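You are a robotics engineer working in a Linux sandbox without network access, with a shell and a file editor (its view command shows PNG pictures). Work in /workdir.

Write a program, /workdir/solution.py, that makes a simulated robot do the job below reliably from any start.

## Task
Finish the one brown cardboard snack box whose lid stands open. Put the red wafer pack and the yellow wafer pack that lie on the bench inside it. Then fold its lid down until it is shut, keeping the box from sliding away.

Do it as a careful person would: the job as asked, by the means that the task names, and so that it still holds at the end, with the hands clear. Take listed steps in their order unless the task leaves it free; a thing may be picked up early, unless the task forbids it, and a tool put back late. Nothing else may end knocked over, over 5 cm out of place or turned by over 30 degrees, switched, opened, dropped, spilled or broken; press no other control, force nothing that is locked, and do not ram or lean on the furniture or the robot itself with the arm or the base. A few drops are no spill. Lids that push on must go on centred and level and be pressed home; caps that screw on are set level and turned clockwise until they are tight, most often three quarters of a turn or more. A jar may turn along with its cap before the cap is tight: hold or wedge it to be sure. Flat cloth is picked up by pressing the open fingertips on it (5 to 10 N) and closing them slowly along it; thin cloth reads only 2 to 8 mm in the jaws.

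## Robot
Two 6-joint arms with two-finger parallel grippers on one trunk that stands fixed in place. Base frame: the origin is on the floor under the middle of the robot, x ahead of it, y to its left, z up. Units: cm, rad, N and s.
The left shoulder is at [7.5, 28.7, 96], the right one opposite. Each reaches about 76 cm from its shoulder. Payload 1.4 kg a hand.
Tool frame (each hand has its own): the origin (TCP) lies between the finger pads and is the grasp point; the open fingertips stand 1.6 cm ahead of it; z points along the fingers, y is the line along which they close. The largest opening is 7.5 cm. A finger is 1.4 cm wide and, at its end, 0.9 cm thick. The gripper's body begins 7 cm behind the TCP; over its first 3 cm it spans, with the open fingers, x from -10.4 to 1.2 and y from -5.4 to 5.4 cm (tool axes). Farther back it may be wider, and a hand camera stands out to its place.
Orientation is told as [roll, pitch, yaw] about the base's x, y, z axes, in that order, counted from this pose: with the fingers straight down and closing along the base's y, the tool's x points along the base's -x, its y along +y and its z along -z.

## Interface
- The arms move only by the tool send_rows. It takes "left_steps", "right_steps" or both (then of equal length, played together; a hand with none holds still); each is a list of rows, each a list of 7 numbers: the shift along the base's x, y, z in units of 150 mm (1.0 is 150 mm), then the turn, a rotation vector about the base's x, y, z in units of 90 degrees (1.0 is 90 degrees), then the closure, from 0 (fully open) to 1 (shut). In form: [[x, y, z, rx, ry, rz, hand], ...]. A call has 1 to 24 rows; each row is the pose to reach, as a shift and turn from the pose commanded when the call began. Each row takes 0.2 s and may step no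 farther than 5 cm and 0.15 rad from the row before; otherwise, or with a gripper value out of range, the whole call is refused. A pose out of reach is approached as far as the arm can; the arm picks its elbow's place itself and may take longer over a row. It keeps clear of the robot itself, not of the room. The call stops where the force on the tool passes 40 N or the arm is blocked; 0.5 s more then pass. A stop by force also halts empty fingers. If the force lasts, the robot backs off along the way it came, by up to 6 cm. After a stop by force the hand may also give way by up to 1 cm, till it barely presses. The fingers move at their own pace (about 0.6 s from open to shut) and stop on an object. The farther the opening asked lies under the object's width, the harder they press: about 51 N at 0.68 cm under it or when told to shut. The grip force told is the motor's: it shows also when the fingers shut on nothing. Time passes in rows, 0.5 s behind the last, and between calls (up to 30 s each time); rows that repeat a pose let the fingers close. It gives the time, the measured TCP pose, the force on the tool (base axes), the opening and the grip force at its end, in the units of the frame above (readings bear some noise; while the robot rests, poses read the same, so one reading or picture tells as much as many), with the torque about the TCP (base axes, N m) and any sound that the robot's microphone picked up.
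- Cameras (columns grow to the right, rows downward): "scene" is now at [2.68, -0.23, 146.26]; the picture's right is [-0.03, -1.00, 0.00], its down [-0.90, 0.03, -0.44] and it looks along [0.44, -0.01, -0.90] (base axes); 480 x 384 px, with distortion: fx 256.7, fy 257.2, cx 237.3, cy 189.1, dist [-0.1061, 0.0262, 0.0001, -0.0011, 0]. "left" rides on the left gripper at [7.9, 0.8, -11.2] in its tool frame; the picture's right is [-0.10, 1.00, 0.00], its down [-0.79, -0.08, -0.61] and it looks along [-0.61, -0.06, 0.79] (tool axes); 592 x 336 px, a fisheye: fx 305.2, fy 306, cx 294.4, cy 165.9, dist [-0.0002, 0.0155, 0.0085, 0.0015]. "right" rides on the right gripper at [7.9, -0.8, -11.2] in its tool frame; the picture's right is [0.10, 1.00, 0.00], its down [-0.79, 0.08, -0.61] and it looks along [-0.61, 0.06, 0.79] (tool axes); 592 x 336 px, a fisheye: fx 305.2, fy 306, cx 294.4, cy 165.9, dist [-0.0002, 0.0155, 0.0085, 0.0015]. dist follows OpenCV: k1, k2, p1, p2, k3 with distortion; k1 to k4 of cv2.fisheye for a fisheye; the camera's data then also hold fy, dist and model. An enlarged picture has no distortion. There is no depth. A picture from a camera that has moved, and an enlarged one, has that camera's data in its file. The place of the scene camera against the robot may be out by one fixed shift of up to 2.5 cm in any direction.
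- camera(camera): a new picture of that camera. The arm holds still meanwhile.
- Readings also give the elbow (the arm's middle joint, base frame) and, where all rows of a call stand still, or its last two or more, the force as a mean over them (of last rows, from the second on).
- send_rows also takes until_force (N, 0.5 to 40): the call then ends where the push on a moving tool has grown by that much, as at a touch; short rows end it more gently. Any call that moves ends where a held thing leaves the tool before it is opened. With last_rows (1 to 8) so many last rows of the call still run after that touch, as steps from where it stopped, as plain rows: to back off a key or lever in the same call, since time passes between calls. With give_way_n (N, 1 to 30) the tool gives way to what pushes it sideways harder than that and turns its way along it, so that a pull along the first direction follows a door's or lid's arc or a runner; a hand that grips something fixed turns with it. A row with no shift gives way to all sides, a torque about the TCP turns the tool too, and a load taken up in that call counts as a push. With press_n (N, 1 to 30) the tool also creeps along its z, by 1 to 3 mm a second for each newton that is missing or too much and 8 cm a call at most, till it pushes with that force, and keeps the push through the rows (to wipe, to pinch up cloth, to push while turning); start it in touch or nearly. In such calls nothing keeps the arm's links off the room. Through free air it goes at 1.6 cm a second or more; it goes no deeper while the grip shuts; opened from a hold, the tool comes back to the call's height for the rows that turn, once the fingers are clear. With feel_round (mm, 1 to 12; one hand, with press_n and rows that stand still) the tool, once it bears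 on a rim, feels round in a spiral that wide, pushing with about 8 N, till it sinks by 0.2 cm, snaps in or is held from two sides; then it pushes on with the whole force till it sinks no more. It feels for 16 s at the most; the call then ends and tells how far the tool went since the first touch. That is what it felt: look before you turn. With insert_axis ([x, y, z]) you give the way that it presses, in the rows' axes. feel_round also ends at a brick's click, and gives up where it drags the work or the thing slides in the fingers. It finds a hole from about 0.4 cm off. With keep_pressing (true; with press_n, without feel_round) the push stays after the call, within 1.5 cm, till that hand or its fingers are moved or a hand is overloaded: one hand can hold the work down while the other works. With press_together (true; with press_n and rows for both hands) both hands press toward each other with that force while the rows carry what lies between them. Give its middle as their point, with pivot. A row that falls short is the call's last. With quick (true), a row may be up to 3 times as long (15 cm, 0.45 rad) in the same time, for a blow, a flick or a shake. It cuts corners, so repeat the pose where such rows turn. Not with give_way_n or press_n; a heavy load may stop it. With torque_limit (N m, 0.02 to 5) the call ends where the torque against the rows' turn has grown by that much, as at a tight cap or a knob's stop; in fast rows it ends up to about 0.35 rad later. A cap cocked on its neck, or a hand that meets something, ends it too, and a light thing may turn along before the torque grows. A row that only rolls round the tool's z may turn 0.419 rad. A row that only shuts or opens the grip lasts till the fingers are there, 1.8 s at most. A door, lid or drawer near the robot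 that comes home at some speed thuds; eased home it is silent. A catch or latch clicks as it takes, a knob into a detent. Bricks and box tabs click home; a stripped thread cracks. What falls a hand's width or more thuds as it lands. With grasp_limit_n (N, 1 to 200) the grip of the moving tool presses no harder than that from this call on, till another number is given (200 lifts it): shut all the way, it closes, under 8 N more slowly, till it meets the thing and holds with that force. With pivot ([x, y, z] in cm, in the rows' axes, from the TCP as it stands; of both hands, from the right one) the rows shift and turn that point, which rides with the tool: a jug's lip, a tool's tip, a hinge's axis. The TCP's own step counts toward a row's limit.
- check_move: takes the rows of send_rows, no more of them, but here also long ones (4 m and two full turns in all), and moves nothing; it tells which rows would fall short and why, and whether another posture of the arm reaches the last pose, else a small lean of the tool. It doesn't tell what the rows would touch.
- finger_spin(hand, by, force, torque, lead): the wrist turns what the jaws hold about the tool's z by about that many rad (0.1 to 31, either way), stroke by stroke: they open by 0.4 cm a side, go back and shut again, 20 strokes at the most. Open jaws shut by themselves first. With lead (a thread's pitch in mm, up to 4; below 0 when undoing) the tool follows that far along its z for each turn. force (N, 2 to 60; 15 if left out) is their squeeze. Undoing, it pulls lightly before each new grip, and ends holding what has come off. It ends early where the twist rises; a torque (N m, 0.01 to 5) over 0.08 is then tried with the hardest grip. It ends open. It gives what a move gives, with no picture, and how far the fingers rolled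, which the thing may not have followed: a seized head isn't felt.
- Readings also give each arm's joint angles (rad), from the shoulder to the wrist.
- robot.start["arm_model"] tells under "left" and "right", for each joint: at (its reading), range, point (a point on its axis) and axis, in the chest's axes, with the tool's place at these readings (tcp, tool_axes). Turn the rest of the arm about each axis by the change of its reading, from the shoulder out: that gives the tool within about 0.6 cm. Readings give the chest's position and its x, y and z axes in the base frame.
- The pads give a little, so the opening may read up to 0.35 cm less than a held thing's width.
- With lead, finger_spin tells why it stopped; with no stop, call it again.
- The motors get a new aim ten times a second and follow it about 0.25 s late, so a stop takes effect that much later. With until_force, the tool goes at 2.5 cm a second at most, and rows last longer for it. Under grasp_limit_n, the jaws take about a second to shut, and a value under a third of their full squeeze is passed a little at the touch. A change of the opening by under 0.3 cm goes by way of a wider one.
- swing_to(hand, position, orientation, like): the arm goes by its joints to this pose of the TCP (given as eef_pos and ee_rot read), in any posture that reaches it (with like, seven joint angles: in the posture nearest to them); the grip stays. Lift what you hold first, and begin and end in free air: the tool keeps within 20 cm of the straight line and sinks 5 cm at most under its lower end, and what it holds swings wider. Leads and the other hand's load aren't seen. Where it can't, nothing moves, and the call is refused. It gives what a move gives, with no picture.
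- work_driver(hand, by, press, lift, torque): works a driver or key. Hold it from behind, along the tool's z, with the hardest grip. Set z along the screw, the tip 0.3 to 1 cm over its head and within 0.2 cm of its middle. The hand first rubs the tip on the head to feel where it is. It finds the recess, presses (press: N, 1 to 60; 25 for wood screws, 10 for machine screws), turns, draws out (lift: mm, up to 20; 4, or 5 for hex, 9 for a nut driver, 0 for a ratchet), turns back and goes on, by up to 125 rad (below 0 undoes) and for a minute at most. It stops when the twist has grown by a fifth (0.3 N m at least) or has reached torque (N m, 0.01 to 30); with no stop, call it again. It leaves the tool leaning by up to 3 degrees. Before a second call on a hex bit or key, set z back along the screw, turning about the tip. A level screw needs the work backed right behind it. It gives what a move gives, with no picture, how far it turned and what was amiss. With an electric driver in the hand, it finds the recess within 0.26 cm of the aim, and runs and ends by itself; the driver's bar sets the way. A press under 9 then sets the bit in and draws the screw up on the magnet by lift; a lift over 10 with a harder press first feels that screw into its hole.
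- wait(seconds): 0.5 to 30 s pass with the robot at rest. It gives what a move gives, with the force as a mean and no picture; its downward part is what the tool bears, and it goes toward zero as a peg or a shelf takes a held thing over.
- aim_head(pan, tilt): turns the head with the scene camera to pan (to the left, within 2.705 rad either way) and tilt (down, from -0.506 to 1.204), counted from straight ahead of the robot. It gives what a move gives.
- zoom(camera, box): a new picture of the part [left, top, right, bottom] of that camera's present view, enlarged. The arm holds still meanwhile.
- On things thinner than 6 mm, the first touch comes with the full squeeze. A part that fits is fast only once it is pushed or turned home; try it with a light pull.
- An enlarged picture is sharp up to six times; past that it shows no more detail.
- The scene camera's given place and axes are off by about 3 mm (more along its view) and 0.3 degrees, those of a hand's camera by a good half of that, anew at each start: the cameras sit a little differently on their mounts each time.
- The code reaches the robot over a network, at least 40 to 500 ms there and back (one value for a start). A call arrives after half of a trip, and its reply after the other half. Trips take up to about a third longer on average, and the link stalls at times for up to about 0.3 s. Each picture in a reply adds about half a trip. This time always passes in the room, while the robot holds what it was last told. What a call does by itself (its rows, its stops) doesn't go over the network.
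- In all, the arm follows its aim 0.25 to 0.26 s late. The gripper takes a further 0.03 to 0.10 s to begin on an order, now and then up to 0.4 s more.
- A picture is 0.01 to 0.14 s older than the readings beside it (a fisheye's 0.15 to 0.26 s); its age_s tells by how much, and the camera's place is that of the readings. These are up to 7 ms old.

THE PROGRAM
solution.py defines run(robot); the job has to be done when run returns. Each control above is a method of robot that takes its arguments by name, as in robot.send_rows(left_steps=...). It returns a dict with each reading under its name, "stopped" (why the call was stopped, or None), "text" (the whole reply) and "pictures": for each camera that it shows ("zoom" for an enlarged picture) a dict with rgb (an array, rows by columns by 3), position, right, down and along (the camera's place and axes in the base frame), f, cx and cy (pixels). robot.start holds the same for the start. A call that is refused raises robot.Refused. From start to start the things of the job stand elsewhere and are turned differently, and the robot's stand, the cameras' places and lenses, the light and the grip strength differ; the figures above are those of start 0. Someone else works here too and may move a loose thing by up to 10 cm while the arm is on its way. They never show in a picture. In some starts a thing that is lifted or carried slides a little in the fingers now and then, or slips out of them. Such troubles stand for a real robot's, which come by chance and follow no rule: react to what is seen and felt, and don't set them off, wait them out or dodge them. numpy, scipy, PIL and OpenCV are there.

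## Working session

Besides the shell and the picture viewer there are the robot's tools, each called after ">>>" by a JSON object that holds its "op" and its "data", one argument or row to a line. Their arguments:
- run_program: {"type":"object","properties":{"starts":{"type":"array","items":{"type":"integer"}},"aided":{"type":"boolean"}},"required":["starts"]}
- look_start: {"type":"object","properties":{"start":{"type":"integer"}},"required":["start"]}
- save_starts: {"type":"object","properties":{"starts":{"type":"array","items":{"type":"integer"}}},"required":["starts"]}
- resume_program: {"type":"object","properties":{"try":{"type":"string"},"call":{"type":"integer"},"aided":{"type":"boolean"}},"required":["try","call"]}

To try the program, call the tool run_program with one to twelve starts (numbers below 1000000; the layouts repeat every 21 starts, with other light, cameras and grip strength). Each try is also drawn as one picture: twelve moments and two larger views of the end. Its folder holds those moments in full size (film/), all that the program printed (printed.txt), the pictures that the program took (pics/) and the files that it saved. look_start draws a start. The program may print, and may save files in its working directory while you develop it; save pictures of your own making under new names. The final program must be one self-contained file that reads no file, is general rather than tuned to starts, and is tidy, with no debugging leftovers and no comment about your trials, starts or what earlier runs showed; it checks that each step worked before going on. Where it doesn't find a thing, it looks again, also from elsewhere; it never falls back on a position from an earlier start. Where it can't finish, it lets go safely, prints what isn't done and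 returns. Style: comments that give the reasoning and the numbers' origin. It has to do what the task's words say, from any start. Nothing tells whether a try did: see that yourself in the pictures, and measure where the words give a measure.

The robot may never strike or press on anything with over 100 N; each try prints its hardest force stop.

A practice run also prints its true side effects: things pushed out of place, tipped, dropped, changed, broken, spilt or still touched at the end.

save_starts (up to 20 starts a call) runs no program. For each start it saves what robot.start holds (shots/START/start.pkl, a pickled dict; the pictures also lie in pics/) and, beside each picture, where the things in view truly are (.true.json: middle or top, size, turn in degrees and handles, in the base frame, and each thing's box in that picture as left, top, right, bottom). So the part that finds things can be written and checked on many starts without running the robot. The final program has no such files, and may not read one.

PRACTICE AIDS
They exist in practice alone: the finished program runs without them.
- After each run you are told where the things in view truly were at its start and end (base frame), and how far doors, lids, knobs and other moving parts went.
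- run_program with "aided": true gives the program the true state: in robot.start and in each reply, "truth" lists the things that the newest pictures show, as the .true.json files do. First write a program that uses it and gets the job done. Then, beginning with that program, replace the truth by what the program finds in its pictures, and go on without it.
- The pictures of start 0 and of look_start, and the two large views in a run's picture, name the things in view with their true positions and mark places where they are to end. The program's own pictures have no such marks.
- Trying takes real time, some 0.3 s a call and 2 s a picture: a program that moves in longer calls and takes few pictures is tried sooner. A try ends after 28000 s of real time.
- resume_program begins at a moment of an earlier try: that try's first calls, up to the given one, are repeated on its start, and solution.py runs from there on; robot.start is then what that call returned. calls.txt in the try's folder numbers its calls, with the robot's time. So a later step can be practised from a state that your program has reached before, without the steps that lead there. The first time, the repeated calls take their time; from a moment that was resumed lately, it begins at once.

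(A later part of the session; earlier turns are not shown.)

```bash
cd /workdir; cat src/b_vision.py; head -60 runs/024_start39/moves.txt
```

```text
# ---------------------------------------------------------------------------------- vision

# Where things are sought: the stretch of bench that the arms can work on.
WORK_LOW, WORK_HIGH = np.array([32.0, -54.0]), np.array([78.0, 44.0])
BENCH_GUESS = 72.0       # only starts the search; the box's size in the picture tells the height
GOOD_FIT = 0.47          # share of a model's edges found: right fits reach 0.6, wrong ones 0.4
LIKELY_PACK, SURE_PACK = 0.6, 0.95       # scores of a pack's fit: right ones reach 1.0 in a clear view

Shape = namedtuple("Shape", "faces points tangents")
Fit = namedtuple("Fit", "score count pose")


def block_faces(half):
    """The faces at -x, +x, -y, +y, -z and +z, with their corners anticlockwise from outside."""
    return corners(half)[[[0, 1, 3, 2], [4, 6, 7, 5], [0, 4, 5, 1], [2, 3, 7, 6], [0, 2, 6, 4], [1, 5, 7, 3]]]


def shape_of(faces, lines=(), step=0.5):
    """Faces, and points every so many cm along their edges and along further lines."""
    edges = {tuple(sorted((tuple(face[k - 1]), tuple(face[k])))) for face in faces for k in range(4)}
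    points, tangents = [], []
    for a, b in np.array(sorted(edges) + list(lines)):
        count = int(np.linalg.norm(b - a) / step)
        points.append(a + np.outer((np.arange(count) + 0.5) / count, b - a))
        tangents.append(np.tile(unit(b - a), (count, 1)))
    return Shape(faces, np.concatenate(points), np.concatenate(tangents))


def lid_faces(angle):
    """The lid's top, its front flap and its two side flaps."""
    half = np.array([LID_X, LID_LENGTH / 2, FLAP / 2])
    return to_world(lid_frame(angle), block_faces(half)[[0, 1, 2, 5]] - half * [0, 1, 1])


def box_shape(lid):
    tray = block_faces(np.array([BOX_X, BOX_Y, BOX_H / 2]))[:5] + BOX_H / 2 * Z
    return shape_of(np.concatenate([tray, lid_faces(lid)]))


def face_patches(faces, step):
    """The middles of small patches that tile the faces, and their normals times their areas."""
    middles, normals = [], []
    for corner, a, _, b in faces:
        counts = [max(2, round(np.linalg.norm(end - corner) / step)) for end in (a, b)]
        s, t = grid(*[(np.arange(n) + 0.5) / n for n in counts])
        middles.append(corner + np.outer(s, a - corner) + np.outer(t, b - corner))
        normals.append(np.tile(np.cross(a - corner, b - corner) / len(s), (len(s), 1)))
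    return np.concatenate(middles), np.concatenate(normals)


PACK_SHAPE = shape_of(block_faces(PACK), [[(s * PACK[0], STRIPE, PACK[2]) for s in (-1, 1)]], 0.3)
PACK_PATCHES = face_patches(PACK_SHAPE.faces, 0.5)
SHAKES = np.random.default_rng(0).normal(size=(10, 6))
WALL_POINTS = face_patches(box_shape(0).faces[:4], 1.0)[0] * [ROOM_X / BOX_X, ROOM_Y / BOX_Y, 1]


def hidden(eye, points, faces):
    """Which of the points lie behind one of the faces."""
    corner, a, b = faces[:, 0], faces[:, 1] - faces[:, 0], faces[:, 3] - faces[:, 0]
    normals, rays = np.cross(a, b), points - eye
    t = ((corner - eye) * normals).sum(1) / (rays @ normals.T + 1e-9)
    hits = eye + t[..., None] * rays[:, None] - corner
    within = [np.abs((hits * e).sum(-1) / (e * e).sum(-1) - 0.5) < 0.5 for e in (a, b)]
    nearer = (t > 0) & ((1 - t) * np.linalg.norm(rays, axis=1)[:, None] > 0.02)
    return (nearer & within[0] & within[1]).any(1)


def camera_of(picture):
    axes = np.column_stack([picture[name] for name in ("right", "down", "along")])
    return Pose(np.asarray(picture["position"], float), rot(rotvec(axes)))


class View:
    """An enlarged (so undistorted) picture, taken by a camera with the given pose in the room."""

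    def __init__(self, picture, camera):
        self.camera, self.f = camera, picture["f"]
        self.centre = np.array([picture["cx"], picture["cy"]])
        # Logarithms make contrast and colour independent of the light; the 12 tames dark grain.
        logs = np.log(cv2.GaussianBlur(picture["rgb"].astype(np.float32), (0, 0), 0.9) + 12)
        hues = logs[..., :2] - logs[..., 1:]
        grey = hues[np.linalg.norm(hues, axis=2) < 0.15]       # the bench tells the colour cast
        self.redness, self.yellowness = np.moveaxis(hues - (np.median(grey, 0) if len(grey) else 0), 2, 0)
        self.tones = np.dstack([logs.mean(2), 1.5 * self.redness, 1.5 * self.yellowness])
        self.free = np.pad(np.ones(np.subtract(logs.shape[:2], 8), bool), 4)
        self.depth = np.full(self.free.shape, np.inf, np.float32)      # how far each pixel sees

    def project(self, points):
        local = to_local(self.camera, points)
        return self.centre + self.f * local[..., :2] / np.maximum(local[..., 2:], 0.5)

    def on_level(self, pixel, height):
        ray = self.camera.R @ np.append((pixel - self.centre) / self.f, 1)
        return self.camera.p + ray * (height - self.camera.p[2]) / min(ray[2], -1e-3)

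    def index(self, pixels):
        """Rows and columns; pixels outside the picture fall on its border, which is never free."""
        columns, rows = np.moveaxis(np.rint(pixels).astype(int), -1, 0)
        return rows.clip(0, self.free.shape[0] - 1), columns.clip(0, self.free.shape[1] - 1)

    def without(self, solids):
        """The view less what some convex solids, each given by its corners, cover."""
        covered = np.zeros(self.free.shape, np.uint8)
        for solid in solids:
            if to_local(self.camera, solid)[:, 2].max() > 0.5:
                cv2.fillConvexPoly(covered, cv2.convexHull(np.rint(self.project(solid)).astype(np.int32)), 1)
        view = copy.copy(self)
        view.free = self.free & (cv2.dilate(covered, np.ones((7, 7), np.uint8)) == 0)
        return view

    def behind(self, faces):
        """The view with some faces, 3 pixels wider for the doubt in their place, hiding what is beyond."""
        rows, columns = np.indices(self.free.shape)
        rays = np.dstack([(np.dstack([columns, rows]) - self.centre) / self.f, np.ones(rows.shape)])
        view = copy.copy(self)
        for face in faces:
            local = to_local(self.camera, face)
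            normal = np.cross(local[1] - local[0], local[3] - local[0])
            depth = (local[0] @ normal / (rays @ normal + 1e-9)).clip(local[:, 2].min(), local[:, 2].max())
            view.depth = np.where(self.without([face]).free, view.depth, np.minimum(view.depth, depth + 0.5))
        return view

    def shows(self, points):
        index, depth = self.index(self.project(points)), to_local(self.camera, points)[..., 2]
        return self.free[index] & (depth > 2) & (depth < self.depth[index])

    def coloured(self, colour):
        """The limits lie between the (redness, yellowness) measured on the red pack (1.0, -0.3), the
        yellow one (0.2, 1.0), the orange mat (0.5, 0.5) and card (0.12 to 0.25, 0.16 to 0.45).  Print
        and glare pale a pack toward (0, 0); pale pixels count where they join strong ones."""
        r, y = self.redness, self.yellowness
        if colour == "card":
            return self.free & (r > 0.04) & (r < 0.37) & (y > 0.06) & (y < 0.65)
        pale, strong = {"red": ((r > 0.17) & (y < 0.3 * r) & (y < 0.1), r > 0.35),
                        "yellow": ((y > 0.2) & (r > -0.1) & (r < 0.4 * np.minimum(y, 1)), y > 0.5 + r)}[colour]
        labels = cv2.connectedComponents((self.free & pale).astype(np.uint8), connectivity=4)[1]
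        return np.isin(labels, labels[self.free & pale & strong])

    def edge_maps(self):
        """For each of eight directions, how clear an edge across it runs near each pixel."""
        dx, dy = cv2.Sobel(self.tones, -1, 1, 0) / 8, cv2.Sobel(self.tones, -1, 0, 1) / 8
        maps = []
        for c, s in ((np.cos(a), np.sin(a)) for a in np.arange(8) * np.pi / 8):
            slope = np.linalg.norm(dx * c + dy * s, axis=2) - np.linalg.norm(dy * c - dx * s, axis=2)
            strength = edge_strength(slope).astype(np.float32)
            maps.append(cv2.GaussianBlur(cv2.dilate(strength, np.ones((3, 3))), (0, 0), 2.0))
        return np.dstack(maps)

    def edges_in_sight(self, shape, pose):
        """The model's edge points that the picture can show, their pixels and normals there."""
        points = to_world(pose, shape.points)
        pixels = self.project(points)
        along = unit(self.project(points + 0.05 * shape.tangents @ pose.R.T) - pixels + 1e-9)
        seen = self.shows(points) & ~hidden(to_local(pose, self.camera.p), shape.points, shape.faces)
        return points[seen], pixels[seen], (along[:, ::-1] * [-1, 1])[seen]

    def edge_scores(self, shape, pose, shifts):
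        """How well the model's edges lie on edges of the picture after each of some small shifts."""
        points, _, normals = self.edges_in_sight(shape, pose)
        direction = np.rint(np.arctan2(normals[:, 1], normals[:, 0]) * 8 / np.pi).astype(int) % 8
        index = self.index(self.project(points + shifts[:, None]))
        return (self.edge_maps[(*index, direction)] * self.free[index]).sum(1) / max(len(points), 20)

    def nearest_edges(self, pixels, normals, reach):
        """How many pixels along each normal the likeliest edge lies, and its strength."""
        steps = np.arange(-reach - 1.5, reach + 1.6, 0.5)
        spots = (pixels[:, None, None] + steps[:, None, None] * normals[:, None, None]
                 + np.linspace(-3, 3, 5)[:, None] * (normals[:, ::-1] * [1, -1])[:, None, None])
        tones = cv2.remap(self.tones, spots.reshape(len(pixels), -1, 2).astype(np.float32), None,
                          cv2.INTER_LINEAR, borderMode=cv2.BORDER_REPLICATE).reshape(*spots.shape[:3], 3)
        # A true edge has the same slope on five neighbouring normals; grain and print have not.
        slopes = tones[:, 2:] - tones[:, :-2]
        mean = slopes.mean(2)
        slope = (np.linalg.norm(mean, axis=-1)
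                 - 0.5 * np.linalg.norm(slopes - mean[:, :, None], axis=-1).mean(2))
        before, here, after = slope[:, :-2], slope[:, 1:-1], slope[:, 2:]
        strength = edge_strength(here) * ((here >= after) & (here > before))
        offset = steps[2:-2] + np.clip(0.25 * (after - before) / np.maximum(2 * here - after - before, 1e-6),
                                       -0.25, 0.25)
        best = np.arange(len(pixels)), (strength * np.exp(-0.5 * (offset / reach) ** 2)).argmax(1)
        return offset[best], strength[best]


def edge_strength(slope):
    """From 0 to 1; half at 2.5 % a pixel, the faint step between two faces of card."""
    slope = np.maximum(slope, 0)
    return slope / (slope + 0.025)


def fit_edges(view, shape, pose, spread, reaches, expected=None, pivot=None):
    """Move a model until its edges lie on those of the picture, sought ever fewer pixels away.

    spread: how far its shifts and its turns (about the pivot) are thought to stray from expected.
    """
    expected = expected or pose
    pivot = to_local(expected, expected.p if pivot is None else pivot)
    doubt = np.diag(np.asarray(spread, float) ** -2)
    for reach in reaches:
        points, pixels, normals = view.edges_in_sight(shape, pose)
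        if len(points) < 20:
            return Fit(0.0, len(points), pose)
        offsets, strength = view.nearest_edges(pixels, normals, reach)
        centre = to_world(pose, pivot)[0]
        by_shift = np.column_stack([((view.project(points + 0.01 * e) - pixels) * normals).sum(1) / 0.01
                                    for e in (X, Y, Z)])
        rates = np.hstack([by_shift, np.cross(points - centre, by_shift)])
        strayed = np.append(centre - to_world(expected, pivot)[0], rotvec(pose.R @ expected.R.T))
        step = np.zeros(6)
        for _ in range(4):                              # least squares that discount outliers
            weights = (strength / (1 + ((offsets - rates @ step) / (0.35 * reach)) ** 2) / (0.5 * reach)) ** 2
            step = np.linalg.solve((rates.T * weights) @ rates + doubt,
                                   (rates.T * weights) @ offsets - doubt @ strayed)
        R = rot(step[3:]) @ pose.R
        pose = Pose(centre + step[:3] - R @ pivot, R)
    return Fit(np.mean(strength * np.exp(-0.5 * (offsets - rates @ step) ** 2)), len(points), pose)


def best_fit(fits):
    """A fit to few edge points is discounted: they are easily matched by chance."""
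    return max(fits, key=lambda fit: fit.score * fit.count / (fit.count + 30))


def fit_nearby(view, shape, expected, span, spread, pivot=None):
    """Fit a model that may lie up to span cm across the line of sight from where it is expected, and
    half as far along it.  A fit draws in from 1 cm and 0.04 rad off, which spaces the first guesses."""
    ray = expected.p + 5 * Z - view.camera.p
    across = unit(np.cross(ray, view.camera.R[:, 1]))
    steps = np.linspace(-span, span, min(33, 1 + 2 * int(span * view.f / np.linalg.norm(ray) / 3 + 1)))
    a, b = grid(steps, steps)
    shifts = np.outer(a, across) + np.outer(b, np.cross(unit(ray), across))
    twists = [t for t in itertools.product((0, -0.055, 0.055), repeat=3) if np.count_nonzero(t) in (0, 2)]
    guesses = []
    for depth, twist in itertools.product(np.arange(-(span // 3), span // 3 + 1), twists if spread[3] > 0.04 else twists[:1]):
        pose = Pose(expected.p + 2 * depth * unit(ray), rot(twist) @ expected.R)
        scores = view.edge_scores(shape, pose, shifts).reshape(len(steps), -1)
        peaks = np.flatnonzero(scores >= maximum_filter(scores, 5))
        guesses += [(scores.flat[k], shifted(pose, shifts[k])) for k in peaks]
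    guesses.sort(key=lambda guess: -guess[0])
    return best_fit([fit_edges(view, shape, pose, spread, (16, 12, 10, 7, 5, 3, 3, 2, 2), expected, pivot)
                     for _, pose in guesses[:int(2 * span)]])


# How a thing may stray as the head camera sees it: it stands level, and the camera's axes are good
# to 0.3 degrees.  The bench's height is open until the box is found.
BOX_SPREAD = (3, 3, 5, 0.006, 0.006, 0.2)


def search_box(view, lid, bench):
    """The likeliest pose of a box with its lid at this angle, anywhere on the bench, or None."""
    shape, card = box_shape(lid), view.coloured("card") | view.coloured("red") | view.coloured("yellow")
    skin = face_patches(shape.faces, 3.0)[0]

    def on_card(poses):
        return card[view.index(view.project(to_world(poses, skin)))].mean(-1)

    x, y = grid(*[np.arange(low, high) for low, high in zip(WORK_LOW, WORK_HIGH)])
    places = np.column_stack([x, y, 0 * x + bench])
    places = places[card[view.index(view.project(places + BOX_H / 2 * Z))]]
    guesses = []
    for R in turn(Z, rad(np.arange(0, 360, 10))):
        # Other card lies about too, so the edges decide among the places that are all on card.
        # Within 8 cm the same edges are in sight.
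        fitting = places[on_card(Pose(places, R)) > 0.85]
        for cell in np.unique(fitting // 8, axis=0):
            near = fitting[(fitting // 8 == cell).all(1)]
            scores = view.edge_scores(shape, Pose(near[0], R), near - near[0]) + on_card(Pose(near, R))
            guesses.append((scores.max(), Pose(near[scores.argmax()], R)))
< truncated lines 271-373 >
...pays for the oddness.  Flat and on edge come first, then leaning on something, then on end.
ATTITUDES = [(0, 0, 0, 0), (0, 90, 0, 0.05), (0, 0, 0.1, 0.05), (0, 45, 0.1, 0.08), (0, -45, 0.1, 0.08),
             (40, 0, 0.1, 0.08), (-40, 0, 0.1, 0.08), (85, 0, 0.1, 0.08)]


def likeliest(fits):
    """The best of some fits, taken only up to the first that is sure; None if even that is poor."""
    best = None
    for fit in fits:
        if fit.score > (best.score if best else LIKELY_PACK):
            best = fit
            if fit.score > SURE_PACK:
                break
    return best


def find_pack(view, colour, box, heights=(0,), rise=0.15, tilt=0.01, known=None):
    """The fit of a pack that rests at one of some heights over the bench, or None.

    rise and tilt: how far it may seem to stray from that, by the doubt in the camera's pose.
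    """
    blobs = blobs_on_bench(view, colour, box.pose.p[2])
    view = view.behind(to_world(box.pose, box_shape(box.lid).faces[[0, 1, 2, 3, 5, 6, 7, 8]]))
    view.free = view.free & ~view.coloured(COLOURS[colour == COLOURS[0]])     # it may lie under the other

    def attempt(attitude, blob, middle, height, yaws):
        pitch, roll, doubt, oddness = attitude
        rows = np.column_stack(grid(middle[0] + [-2, 0, 2], middle[1] + [-2, 0, 2], [box.pose.p[2] + height],
                                    yaws, [rad(pitch)], [rad(roll)]))
        pose = match_outline(view, blob, resting, rows, (1, 1, 0, 0.13, 2 * doubt, 2 * doubt))
        fit = fit_pack(view, blob, pose, (1, 1, rise, tilt + doubt, tilt + doubt, 0.1))
        through = -block_distance(Block(fit.pose, PACK), to_world(box.pose, WALL_POINTS)).min()
        return fit._replace(score=fit.score - oddness - 0.4 * max(through - 0.3, 0))    # no wall cuts a pack

    # Each way of lying is tried with the stripe on either side.
    halves = np.split(rad(np.arange(0, 360, 15)), 2)
    unmoved = (fit_pack(view, blob, known, (1, 1, rise, tilt, tilt, 0.1)) for blob, _ in blobs if known)
    sought = (max((attempt(attitude, *blob, height, yaws) for yaws in halves), key=lambda fit: fit.score)
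              for attitude in ATTITUDES for blob in blobs for height in heights)
    return likeliest(itertools.chain(unmoved, sought))


def find_held(view, colour, expected):
    """The fit of the pack between the jaws, or None; view and poses are in the tool's frame.

    There a pack can only slide and swing along the jaws' faces, and roll a little about its length.
    Its outline tells little of the swing, so that is tried in small steps.
    """
    def poses_of(rows):
        return Pose(expected.p + rows[:, :3], turn(Y, rows[:, 3]) @ expected.R @ turn(X, rows[:, 4]))

    def fits(blob):
        spread = (0.5, 0.15, 0.5, 0.08, 0.1, 0.08)
        yield fit_pack(view, blob, expected, spread)
        for swing in sorted(range(-70, 71, 7), key=abs):
            rows = np.column_stack(grid(np.arange(-4, 4.1), [0], np.arange(-2, 3.1), [rad(swing)], [0]))
            fit = fit_pack(view, blob, match_outline(view, blob, poses_of, rows, (0.5, 0, 0.5, 0, 0.08)), spread)
            yield fit._replace(score=fit.score - 0.06)          # in doubt, it has not slid

    blobs = pack_blobs(view, colour, 12.0)
    return likeliest(fits(blobs[0])) if blobs else None


def hand_solids(tool, width):
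    """Convex pieces of the fingers and the palm, which stand in the hand camera's picture."""
    solids = []
    for s in (-1, 1):
        rings = [[(x, s * (width / 2 + t), z) for x in (low, high) for t in (0, thick)]
                 for z, low, high, thick in FINGER]
        solids += [a + b for a, b in zip(rings, rings[1:])]
    solids.append(list(itertools.product((-9.6, 0.9), (-5, 5), (-5.7, -8.5))))
    return to_world(tool, np.array(solids))


def bare_spots(view, box):
    """Places on the bench with 8 cm of plain grey all round: room for a pack and the fingers."""
    smooth = cv2.GaussianBlur(view.tones, (0, 0), 1.0)
    slope = np.linalg.norm(np.dstack(np.gradient(smooth, axis=(0, 1))), axis=2)
    plain = view.free & (slope < 0.02) & (np.hypot(view.redness, view.yellowness) < 0.08)
    labels = cv2.connectedComponents(plain.astype(np.uint8), connectivity=4)[1]
    angles = rad(np.arange(0, 360, 10))
    ring = np.column_stack([np.cos(angles), np.sin(angles), 0 * angles])
    # Beside and beyond the box there is surely bench; before it there may be the floor.
    bench = plain & np.isin(labels, labels[view.index(view.project(box.pose.p + 13 * ring[ring[:, 0] > 0]))])
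    x, y = grid(*[np.arange(low, high, 2.5) for low, high in zip(WORK_LOW, WORK_HIGH)])
    spots = np.column_stack([x, y, 0 * x + box.pose.p[2]])
    disc = np.concatenate([radius * ring for radius in range(9)])
    return spots[bench[view.index(view.project(spots[:, None] + disc))].all(1)]
1 left 12 [-0.48  2.09 -0.03 -0.    0.    0.    0.  ] [ 22.63  45.9  100.03] [-0.64 -0.03  0.    1.77  1.4   1.58 -0.64] [-0.64 -0.03  1.78  1.4   1.58 -0.64] [-1.0, -1.4, -1.8] []
2 right 3 [-0.32 -0.13 -0.01  0.01 -0.    0.01  0.  ] [ 23.2  -46.13  99.88] [-0.64 -0.01  0.    1.76  1.39  1.58 -0.64] [-0.64 -0.01  1.76  1.39  1.58 -0.63] [3.0, -1.1, 2.0] []
10 right 24 [ 1.78  3.66 -0.68 -0.17 -0.45  1.26  0.  ] [49.39  8.65 89.96] [ 0.83  0.78  0.    1.22  0.53  1.66 -1.25] [ 0.83  0.78  1.22  0.53  1.66 -1.25] [-4.3, -4.7, 0.5] []
11 right 1 [0. 0. 0. 0. 0. 0. 0.] [49.39  8.65 89.97] [ 0.83  0.78  0.    1.22  0.53  1.66 -1.25] [ 0.83  0.78  1.22  0.53  1.66 -1.25] [-4.2, -3.8, 0.3] []
14 right 24 [ 0.07 -0.83 -0.31  0.17  0.2  -0.75  0.17] [50.77 -3.36 85.59] [ 0.62  0.88  0.    1.08  0.81  1.79 -0.2 ] [ 0.62  0.88  1.08  0.81  1.8  -0.2 ] [-5.6, -2.8, -1.1] []
15 right 24 [ 0.1  -0.61 -0.2   0.1  -0.01 -0.78  0.17] [ 52.29 -12.19  82.7 ] [0.42 1.01 0.   0.93 1.08 1.93 0.87] [0.42 1.01 0.93 1.08 1.93 0.87] [-2.0, -0.1, 0.6] []
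16 right 17 [ 0.18 -0.69 -0.12 -0.03 -0.14 -0.68  0.17] [ 54.93 -22.63  80.73] [0.23 1.12 0.   0.8  1.33 2.05 1.84] [0.23 1.12 0.8  1.33 2.05 1.84] [-6.4, -1.2, -0.5] []
19 right 2 [ 0.    0.   -0.    0.   -0.   -0.    0.17] [ 54.96 -22.65  80.73] [0.23 1.12 0.   0.8  1.33 2.05 1.84] [0.23 1.12 0.8  1.33 2.05 1.84] [-6.4, -1.6, 0.4] []
20 right 4 [ 0.07 -0.07 -0.05 -0.   -0.   -0.02  0.17] [ 56.06 -23.78  80.  ] [0.2  1.21 0.   0.65 1.4  2.05 1.85] [0.2  1.21 0.65 1.4  2.05 1.85] [4.9, 2.0, 1.3] []
23 right 5 [ 0.02 -0.12 -0.23  0.    0.    0.    0.17] [ 56.63 -25.31  76.83] [0.17 1.23 0.   0.74 1.26 2.06 1.82] [0.17 1.23 0.74 1.26 2.05 1.82] [-1.2, 0.2, 2.5] []
24 right 2 [-0.02 -0.02 -0.06 -0.    0.01  0.    0.17] [ 56.36 -25.75  75.91] [0.16 1.22 0.   0.8  1.21 2.06 1.8 ] [0.16 1.22 0.8  1.21 2.05 1.8 ] [-3.1, -0.1, 1.3] []
26 right 4 [ 0.   -0.09 -0.18  0.    0.   -0.    0.17] [ 56.41 -27.15  73.35] [0.13 1.24 0.   0.87 1.11 2.06 1.77] [0.13 1.23 0.87 1.11 2.06 1.77] [-1.3, 0.3, 0.9] []
27 right 2 [-0.   -0.   -0.02 -0.    0.01 -0.    0.17] [ 56.28 -27.22  72.83] [0.14 1.26 0.   0.83 1.13 2.06 1.77] [0.14 1.26 0.83 1.13 2.06 1.77] [-3.8, -1.7, 1.8] []
28 right 2 [ 0.    0.    0.01  0.   -0.   -0.    0.17] [ 56.26 -27.21  72.83] [0.14 1.26 0.   0.83 1.14 2.06 1.77] [0.14 1.27 0.83 1.14 2.06 1.77] [-5.1, -0.6, 1.9] []
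29 right 2 [ 0.01  0.    0.01  0.   -0.   -0.    0.17] [ 56.28 -27.2   72.83] [0.14 1.26 0.   0.84 1.13 2.06 1.77] [0.14 1.26 0.84 1.13 2.06 1.77] [0.3, -0.3, 1.9] []
31 right 2 [ 0.    0.01 -0.   -0.   -0.   -0.    0.17] [ 56.28 -27.2   72.83] [0.14 1.26 0.   0.84 1.13 2.06 1.77] [0.14 1.26 0.84 1.13 2.06 1.77] [0.9, 0.6, 2.6] []
32 right 2 [ 0.    0.01  0.01 -0.   -0.   -0.    0.17] [ 56.3  -27.09  72.81] [0.14 1.26 0.   0.83 1.13 2.06 1.77] [0.14 1.27 0.83 1.13 2.06 1.77] [-1.7, -1.2, 1.0] []
33 right 2 [ 0.    0.    0.01  0.   -0.   -0.    0.17] [ 56.27 -27.08  72.93] [0.14 1.26 0.   0.83 1.14 2.06 1.78] [0.14 1.27 0.82 1.14 2.06 1.78] [-2.6, -0.7, 0.2] []
34 right 6 [0. 0. 0. 0. 0. 0. 1.] [ 56.25 -27.08  72.93] [0.14 1.26 0.   0.83 1.14 2.06 1.78] [0.14 1.26 0.83 1.14 2.06 1.78] [-2.3, -1.0, 0.9] []
35 right 7 [-0.   -0.    0.33  0.    0.    0.    1.  ] [ 55.76 -27.16  76.72] [0.14 1.21 0.   0.78 1.26 2.06 1.78] [0.14 1.21 0.78 1.26 2.06 1.78] [-6.9, -2.6, -1.2] []
37 right 24 [ 0.21  1.54  0.68  0.19 -0.17  0.74  1.  ] [59.33 -4.34 86.89] [0.41 1.03 0.   0.78 0.84 1.65 0.94] [0.41 1.04 0.77 0.84 1.65 0.94] [-4.9, -2.5, -2.4] []
38 right 17 [-0.06  1.   -0.37  0.03 -0.15  0.29  1.  ] [58.6  11.04 83.16] [0.62 1.29 0.   0.55 0.55 1.55 0.68] [0.62 1.29 0.54 0.55 1.55 0.68] [2.6, -0.2, 0.9] []
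41 right 2 [0.03 0.02 0.04 0.01 0.   0.01 1.  ] [58.49 10.95 81.51] [0.61 1.38 0.   0.41 0.63 1.54 0.68] [0.61 1.36 0.44 0.61 1.54 0.68] [8.0, 5.7, -1.6] []
42 right 2 [ 0.02  0.02  0.07  0.01 -0.01  0.    1.  ] [59.15 11.49 83.48] [0.61 1.33 0.   0.45 0.57 1.54 0.68] [0.61 1.34 0.44 0.58 1.54 0.68] [-3.7, -2.1, -0.6] []
43 right 2 [-0.   -0.   -0.04 -0.    0.01 -0.    1.  ] [59.3  11.58 83.86] [0.61 1.34 0.   0.42 0.59 1.54 0.68] [0.61 1.33 0.44 0.58 1.54 0.68] [1.8, 2.2, 0.1] []
44 right 2 [-0.01 -0.01 -0.06 -0.    0.01  0.    1.  ] [58.84 11.26 81.21] [0.61 1.4  0.   0.38 0.61 1.54 0.68] [0.61 1.37 0.44 0.58 1.54 0.68] [7.5, 4.7, -2.2] []
45 right 2 [-0.01 -0.01  0.03 -0.01 -0.   -0.    1.  ] [58.7  11.14 81.75] [0.61 1.37 0.   0.42 0.61 1.54 0.68] [0.61 1.36 0.44 0.6  1.54 0.68] [2.1, 0.9, -0.7] []
47 right 24 [ 0.14 -1.65  0.16 -0.07  0.2  -0.69  1.  ] [ 60.89 -13.23  85.63] [0.32 1.1  0.   0.66 1.08 1.91 1.39] [0.32 1.1  0.66 1.08 1.91 1.39] [2.0, 0.7, 0.5] []
48 right 9 [-0.26 -0.88 -0.45 -0.08  0.13 -0.35  1.  ] [ 57.15 -26.07  78.83] [0.15 1.25 0.   0.61 1.36 2.04 1.78] [0.15 1.25 0.61 1.36 2.04 1.78] [0.8, 0.8, -0.2] []
52 right 24 [-0.25  0.85  0.56  0.03  0.16  0.94  1.  ] [ 53.47 -14.1   86.59] [0.37 0.99 0.   0.81 1.15 1.82 0.45] [0.37 0.99 0.81 1.15 1.82 0.45] [0.5, -1.7, -0.9] []
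53 right 24 [-0.04  0.76 -0.03 -0.13 -0.07  0.8   1.  ] [52.71 -2.61 85.99] [ 0.62  0.92  0.    1.    0.81  1.71 -0.6 ] [ 0.62  0.92  1.    0.82  1.71 -0.6 ] [4.2, 2.1, -0.2] []
54 right 18 [-0.11  0.67  0.07 -0.1  -0.15  0.52  1.  ] [51.13  7.29 87.03] [ 0.78  0.87  0.    1.13  0.59  1.62 -1.3 ] [ 0.78  0.88  1.13  0.59  1.62 -1.3 ] [3.4, 2.1, -0.5] []
57 right 24 [ 0.49  0.15 -0.33  0.69  0.44 -1.09  1.  ] [58.42  9.94 83.32] [0.61 1.26 0.   0.58 0.57 1.56 0.67] [0.61 1.26 0.58 0.57 1.56 0.67] [-9.0, -5.3, 0.8] []
58 right 1 [0. 0. 0. 0. 0. 0. 1.] [58.46  9.91 83.34] [0.61 1.26 0.   0.58 0.57 1.56 0.67] [0.61 1.26 0.57 0.58 1.56 0.67] [-0.8, -0.3, 0.3] []
61 right 2 [ 0.05  0.    0.01  0.   -0.01 -0.01  1.  ] [59.12 10.14 82.85] [0.6  1.32 0.   0.48 0.6  1.56 0.67] [0.6  1.32 0.47 0.6  1.56 0.67] [8.7, 6.9, -1.7] []
62 right 2 [ 0.01 -0.01 -0.    0.   -0.   -0.    1.  ] [59.25  9.91 82.38] [0.6  1.33 0.   0.48 0.6  1.57 0.68] [0.6  1.33 0.48 0.59 1.57 0.68] [7.8, 5.6, -1.0] []
63 right 2 [ 0.01  0.    0.02  0.   -0.   -0.    1.  ] [59.28  9.9  82.33] [0.6  1.35 0.   0.42 0.63 1.57 0.68] [0.6  1.35 0.44 0.62 1.56 0.68] [6.2, 5.0, -1.3] []
64 right 2 [ 0.    0.    0.02  0.   -0.   -0.    1.  ] [59.39  9.99 83.37] [0.6  1.29 0.   0.52 0.57 1.57 0.68] [0.6  1.29 0.52 0.57 1.57 0.68] [-10.8, -6.9, -0.6] []
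65 right 10 [ 0.   -0.   -0.55  0.   -0.    0.    1.  ] [59.68 10.05 76.29] [0.6  1.38 0.   0.62 0.36 1.57 0.68] [0.6  1.38 0.63 0.36 1.57 0.68] [-1.4, -0.7, 1.3] []
66 right 3 [-0.01 -0.   -0.1  -0.    0.01  0.    1.  ] [59.4   9.92 74.29] [0.6  1.44 0.   0.59 0.37 1.56 0.68] [0.6  1.43 0.59 0.37 1.56 0.68] [3.2, 2.0, 1.1] []
67 right 2 [-0.    0.    0.01  0.   -0.    0.    1.  ] [59.41  9.91 74.31] [0.6  1.44 0.   0.59 0.37 1.56 0.68] [0.6  1.43 0.59 0.37 1.56 0.68] [1.7, 1.4, 0.6] []
68 right 2 [-0.    0.    0.01  0.   -0.    0.    1.  ] [59.3   9.89 74.07] [0.6  1.43 0.   0.62 0.35 1.56 0.68] [0.6  1.43 0.61 0.35 1.56 0.68] [0.4, 0.7, 0.1] []
69 right 6 [0.   0.   0.   0.   0.   0.   0.35] [59.22  9.86 73.93] [0.6  1.42 0.   0.63 0.34 1.56 0.68] [0.6  1.42 0.63 0.34 1.56 0.68] [-1.4, -1.8, 0.4] []
70 right 8 [ 0.    0.    0.55 -0.    0.   -0.    0.35] [59.31  9.96 81.75] [0.6  1.32 0.   0.53 0.55 1.56 0.68] [0.6  1.32 0.53 0.55 1.56 0.68] [4.5, 2.3, -2.1] []
71 right 24 [-0.54 -0.17  0.35 -0.72 -0.43  1.08  0.  ] [51.51  7.52 87.31] [ 0.78  0.89  0.    1.1   0.6   1.64 -1.29] [ 0.78  0.89  1.1   0.6   1.64 -1.29] [4.4, 4.3, -0.3] []
72 right 1 [0. 0. 0. 0. 0. 0. 0.] [51.51  7.52 87.3 ] [ 0.78  0.89  0.    1.1   0.6   1.64 -1.29] [ 0.78  0.89  1.1   0.6   1.64 -1.29] [5.1, 4.3, -0.8] []
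77 right 24 [-1.89 -3.56  0.82  0.17  0.39 -1.27  0.  ] [ 23.1  -45.99 100.34] [-0.64 -0.02  0.    1.75  1.4   1.57 -0.64] [-0.64 -0.02  1.75  1.4   1.57 -0.64] [2.8, -2.3, 2.9] []
78 right 2 [-0.  0.  0.  0.  0. -0.  0.] [ 23.09 -45.99 100.34] [-0.64 -0.02  0.    1.75  1.4   1.58 -0.64] [-0.64 -0.02  1.75  1.4   1.58 -0.64] [3.3, -0.8, 1.3] []
82 left 20 [ 2.13 -2.48 -0.52  0.05 -0.28 -0.66  0.  ] [54.68  8.79 92.45] [ 0.47  0.84  0.    0.89  1.    1.61 -0.6 ] [ 0.47  0.84  0.89  1.    1.61 -0.6 ] [-5.1, 2.6, -0.1] []
85 left 14 [-0.19  1.42 -0.81 -0.15  0.14 -0.34  0.17] [52.45 30.06 80.58] [-0.09  0.89  0.    1.24  1.02  1.08 -1.61] [-0.09  0.89  1.25  1.02  1.08 -1.61] [-0.2, 0.6, 1.4] []
88 left 5 [-0.03 -0.15 -0.27 -0.    0.   -0.    0.17] [52.11 28.19 76.62] [-0.04  0.93  0.    1.34  0.87  1.08 -1.57] [-0.05  0.93  1.34  0.87  1.08 -1.57] [-0.9, 0.3, 1.5] []
89 left 2 [-0.02 -0.02 -0.05 -0.    0.01 -0.    0.17] [51.73 27.83 75.77] [-0.04  0.94  0.    1.35  0.85  1.08 -1.57] [-0.04  0.94  1.35  0.85  1.08 -1.57] [-1.0, 0.9, 1.5] []
91 left 4 [-0.    0.13  0.23  0.   -0.    0.    0.17] [50.9  29.25 77.98] [-0.07  0.91  0.    1.32  0.97  1.08 -1.61] [-0.07  0.91  1.31  0.97  1.08 -1.61] [-1.1, -0.6, -2.6] []
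92 left 5 [ 0.27 -0.23  0.05  0.   -0.01  0.04  0.17] [55.45 26.16 80.02] [-0.    0.99  0.    1.06  1.03  1.08 -1.46] [-0.    1.    1.06  1.03  1.08 -1.46] [-6.0, 0.2, 0.2] []
95 left 5 [ 0.01 -0.12 -0.23 -0.    0.    0.01  0.17] [55.89 24.25 77.02] [ 0.03  1.04  0.    1.1   0.91  1.08 -1.41] [ 0.03  1.04  1.1   0.91  1.08 -1.41] [-0.4, 0.2, 2.1] []
96 left 2 [-0.02 -0.01 -0.07  0.    0.01  0.    0.17] [55.55 24.08 75.81] [ 0.04  1.06  0.    1.12  0.89  1.08 -1.4 ] [ 0.04  1.06  1.11  0.89  1.08 -1.4 ] [1.1, 0.3, 1.5] []
98 left 4 [ 0.01 -0.1  -0.18 -0.    0.   -0.    0.17] [55.72 22.49 73.27] [ 0.07  1.11  0.    1.12  0.81  1.08 -1.37] [ 0.07  1.11  1.12  0.81  1.08 -1.37] [-0.1, 0.1, 1.5] []
100 left 2 [-0.   -0.    0.   -0.    0.    0.    0.17] [55.7  22.49 73.26] [ 0.07  1.11  0.    1.12  0.81  1.08 -1.37] [ 0.07  1.11  1.12  0.81  1.08 -1.37] [-0.2, 0.9, 1.2] []
101 left 6 [0. 0. 0. 0. 0. 0. 1.] [55.63 22.5  72.84] [ 0.07  1.12  0.    1.11  0.81  1.08 -1.36] [ 0.07  1.12  1.11  0.81  1.08 -1.36] [1.9, -0.3, 0.4] []
102 left 7 [-0.    0.    0.33 -0.    0.    0.    1.  ] [54.86 22.58 76.33] [ 0.07  1.07  0.    1.08  0.94  1.08 -1.36] [ 0.07  1.07  1.08  0.95  1.08 -1.36] [-4.9, -0.2, -1.6] []
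```

```bash
cd /workdir; sed -n 108,300p src/d_job.py
```

```text
                             rot(0.6 * rotvec(pose.R @ self.pose.R.T).clip(-0.05, 0.05)) @ self.lead.R)
            self.follow([pose], step)
        if difference(pose, self.pose)[0] > 1.2:
            self.lead, self.sighted = USUAL_LEAD, False
            raise Setback(f"the {self.side} hand is held up on its way")

    def sweep(self, corners):
        """Turn the joints evenly from corner to corner, more slowly with a load."""
        step, poses = 3.2 if self.held is None else 2.4, []
        for a, b in zip(corners, corners[1:]):
            fine = self.tool(np.linspace(a, b, 9))
            length = np.linalg.norm(np.diff(fine.p, axis=0), axis=1).sum()
            count = int(np.ceil(max(length / step, np.abs(b - a).max() / 0.09) - 0.01))
            if count:
                way = self.tool(np.linspace(a, b, count + 1)[1:])
                poses += [take(way, k) for k in (*range(count), -1)]     # a pause keeps the corner
        self.lead = USUAL_LEAD
        if poses:
            self.follow(poses, 4.5)

    def open_to(self, width):
        self.closure = float(np.clip(1 - width / FULL_OPENING, 0, 1))

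    def work_jaws(self, width):
        """Under a limit the jaws take a second; the rows last longer than that."""
        self.open_to(width)
        self.send([self.command] * 6, grasp_limit_n=SQUEEZE)

    def holds(self):
        """The pads give 0.35 cm; shut on nothing, they read next to nothing."""
        return self.held is not None and abs(self.width - 2 * self.held.half[1]) < 0.7

    def look(self):
        """A view from the hand's camera, less the hand itself.  The picture also renews the reading."""
        picture = self.robot.zoom(camera=self.side, box=self.window)["pictures"]["zoom"]
        self.reading = compose(camera_of(picture), invert(self.mount))
        return View(picture, compose(self.pose, self.mount)).without(hand_solids(self.pose, self.width))

    def align(self, seen, known):
        """Take it for an error of the readings that a thing, known to be here, is seen there.

        The turn is laid to the three wrist joints, so that it carries over to other postures.
        """
        true = compose(compose(known, invert(seen)), self.pose)
        turned = Pose(self.reading.p + (self.reading.R - true.R) @ WRIST, true.R)
        change = joints_for(self.side, turned)[0] - joints_for(self.side, self.reading)[0]
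        self.slack = np.array([0, 0, 0, change[1:4].sum(), *change[4:]])
        self.shift = true.p - self.bent(self.reading, self.slack).p

    def parking(self):
        """Beside the trunk and higher than anything on the bench, out of the head camera's way."""
        return self.from_reading(Pose(BASE * [1, SIDE[self.side], 1] + [17, 16 * SIDE[self.side], 4], DOWN))


# --------------------------------------------------------------------------------- the job


class Job:
    def __init__(self, robot):
        self.robot = robot
        self.hands = [Hand(robot, side) for side in SIDE]
        self.room = None
        self.overview = None     # the head camera's whole picture, by which enlargements are aimed
        self.stowed = {}         # packs that a hand has seen in the box, in the box's frame
        self.spots = np.zeros((0, 3))
        self.tries = Counter()

    def other(self, hand):
        return self.hands[hand is self.hands[0]]

    # ---- seeing with the head

    def aim_head(self, pan, tilt):
        self.robot.aim_head(pan=pan, tilt=tilt)
        self.overview = self.robot.camera(camera="scene")["pictures"]["scene"]

    def behind_arms(self, view, hands):
        """The view less the arms, drawn 1.5 cm thicker than they are, and their loads."""
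        angles = rad(np.arange(0, 360, 30))
        circle = np.column_stack([np.cos(angles), np.sin(angles)]) @ view.camera.R[:, :2].T
        solids = [centre + (radius + 1.5) * circle
                  for hand in hands for centre, radius in zip(*hand.outline(hand.pose, hand.width))
                  if to_local(view.camera, centre)[2] > radius]
        solids += [to_world(compose(hand.pose, hand.held.pose), corners(hand.held.half + 0.7))
                   for hand in hands if hand.held]
        return view.without(solids)

    def head_view(self, points):
        """An enlargement that holds the points; it gains nothing past six times."""
        whole = View(self.overview, camera_of(self.overview))
        size, pixels = np.array(whole.free.shape[::-1]), whole.project(points)
        half = size / 2 * np.clip(1.1 * (np.ptp(pixels, axis=0) / size).max(), 1 / 6, 1)
        middle = np.clip((pixels.min(0) + pixels.max(0)) / 2, half, size - half)
        window = [int(value) for value in (*(middle - half), *(middle + half))]
        picture = self.robot.zoom(camera="scene", box=window)["pictures"]["zoom"]
        return self.behind_arms(View(picture, camera_of(picture)), self.hands)

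    def bench_view(self):
        bench = self.room.bench if self.room else BENCH_GUESS
        return self.head_view(np.column_stack(grid(*zip(WORK_LOW, WORK_HIGH), (bench, bench + 10))))

    def box_view(self, box):
        """Takes in the lid both as it is thought to stand and fully open."""
        points = np.concatenate([box_shape(angle).faces.reshape(-1, 3) for angle in (box.lid, LID_OPEN)])
        return self.head_view(to_world(box.pose, 1.1 * points))

    def measure_box(self, box):
        """The box and its lid's angle from an enlargement, if it stands within 2 cm of box."""
        view = self.box_view(box)
        spread = BOX_SPREAD if self.room is None else (3, 3, 0.05, *BOX_SPREAD[3:])
        fit = fit_nearby(view, box_shape(box.lid), box.pose, 2.0, spread)
        if fit.count < 100:
            return None
        for _ in range(2):
            lid = measure_lid(view, Box(fit.pose, box.lid))
            fit = fit_edges(view, box_shape(lid), fit.pose, spread, (5, 3, 2, 2), box.pose)
        if fit.score < GOOD_FIT:
            return None
        place = np.append(fit.pose.p[:2], self.room.bench if self.room else fit.pose.p[2])
        return Box(Pose(place, turn(Z, yaw_of(fit.pose.R))), lid)

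    def find_box(self):
        """Look for the box where it was, then on the whole bench.  Tells whether it was found."""
        box = self.room and self.measure_box(self.room.box)
        if not box:
            view = self.bench_view()
            tries = ([(lid, self.room.bench) for lid in (self.room.box.lid, LID_OPEN, rad(90))] if self.room
                     else [(LID_OPEN, BENCH_GUESS + more) for more in (0, -7, 7)])
            for lid, bench in dict.fromkeys(tries):
                guess = search_box(view, lid, bench)
                box = guess and self.measure_box(Box(guess.pose, lid))
                if box:
                    break
        if box:
            self.room = Room(box, self.room.packs if self.room else {})
            for colour, pack in self.stowed.items():
                self.room = self.room.having(colour, compose(box.pose, pack))
        return bool(box)

    def watch_box(self):
        """Make sure, as far as the arms let the head see it, that box and lid have not been moved."""
        box = self.room.box
        view = self.box_view(box)
        fit = fit_edges(view, box_shape(box.lid), box.pose, (1, 1, 0.05, *BOX_SPREAD[3:]), (6, 4, 2, 2))
        distance, angle = difference(fit.pose, box.pose)
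        if fit.count > 120 and (fit.score < GOOD_FIT - 0.05 or distance > 0.8 or angle > 0.08):
            raise Setback("the box is not where it was")
        if abs(measure_lid(view, Box(fit.pose, box.lid)) - box.lid) > rad(6):
            raise Setback("the lid is not where it was")

    def survey(self):
        """Clear the view and find the box and the packs anew."""
        if self.room and any(difference(hand.pose, hand.parking())[0] > 5 for hand in self.hands):
            self.find_box()                             # the way out has to go round it
        for hand in self.hands:
            if not hand.holds():
                hand.colour = hand.seat = None
            self.park(hand)
        # The head moves the camera a little as it turns, and so shows the bench from elsewhere.
        for pan, tilt in ((0.0, 0.95), (0.3, 0.8), (-0.3, 1.1)):
            if pan or not self.overview or abs(self.overview["along"][1]) > 0.1:
                self.aim_head(pan, tilt)
            if self.find_box():
                return self.find_packs()
        raise Setback("the box cannot be found")

    def find_packs(self):
        """A pack that a hand has seen in the box counts as in it until the head sees it outside."""
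        box, view, packs = self.room.box, self.bench_view(), {}
        self.spots = bare_spots(view, box)
        around = view.without([to_world(box.pose, 1.1 * box_shape(0).faces.reshape(-1, 3))])
        for colour in set(COLOURS) - {hand.colour for hand in self.hands}:
            stowed = colour in self.stowed
            fits = [find_pack(self.head_view(middle + corners(np.array([7, 7, 2]))), colour, box)
                    for _, middle in blobs_on_bench(around if stowed else view, colour, self.room.bench)]
            fit = max(filter(None, fits), key=lambda fit: fit.score, default=None)
            if fit and not (stowed and (fit.score < 0.8 or self.room.over_floor(fit.pose))):
                packs[colour] = fit.pose
                self.stowed.pop(colour, None)
            elif stowed:
                packs[colour] = compose(box.pose, self.stowed[colour])
        self.room = Room(box, packs)

    # ---- moving about, and seeing with the hands

    def travel(self, hand, goal, margin=3.0):
        other = self.other(hand)
        width = max(hand.width, FULL_OPENING * (1 - hand.closure))
        corners = route(hand, self.room, goal, width, hand.held, other.outline(other.pose, other.width),
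                        margin if hand.sighted else margin + 3)
        if corners is None:
            raise Setback(f"the {hand.side} arm has no free way")
        hand.sweep(corners)
```

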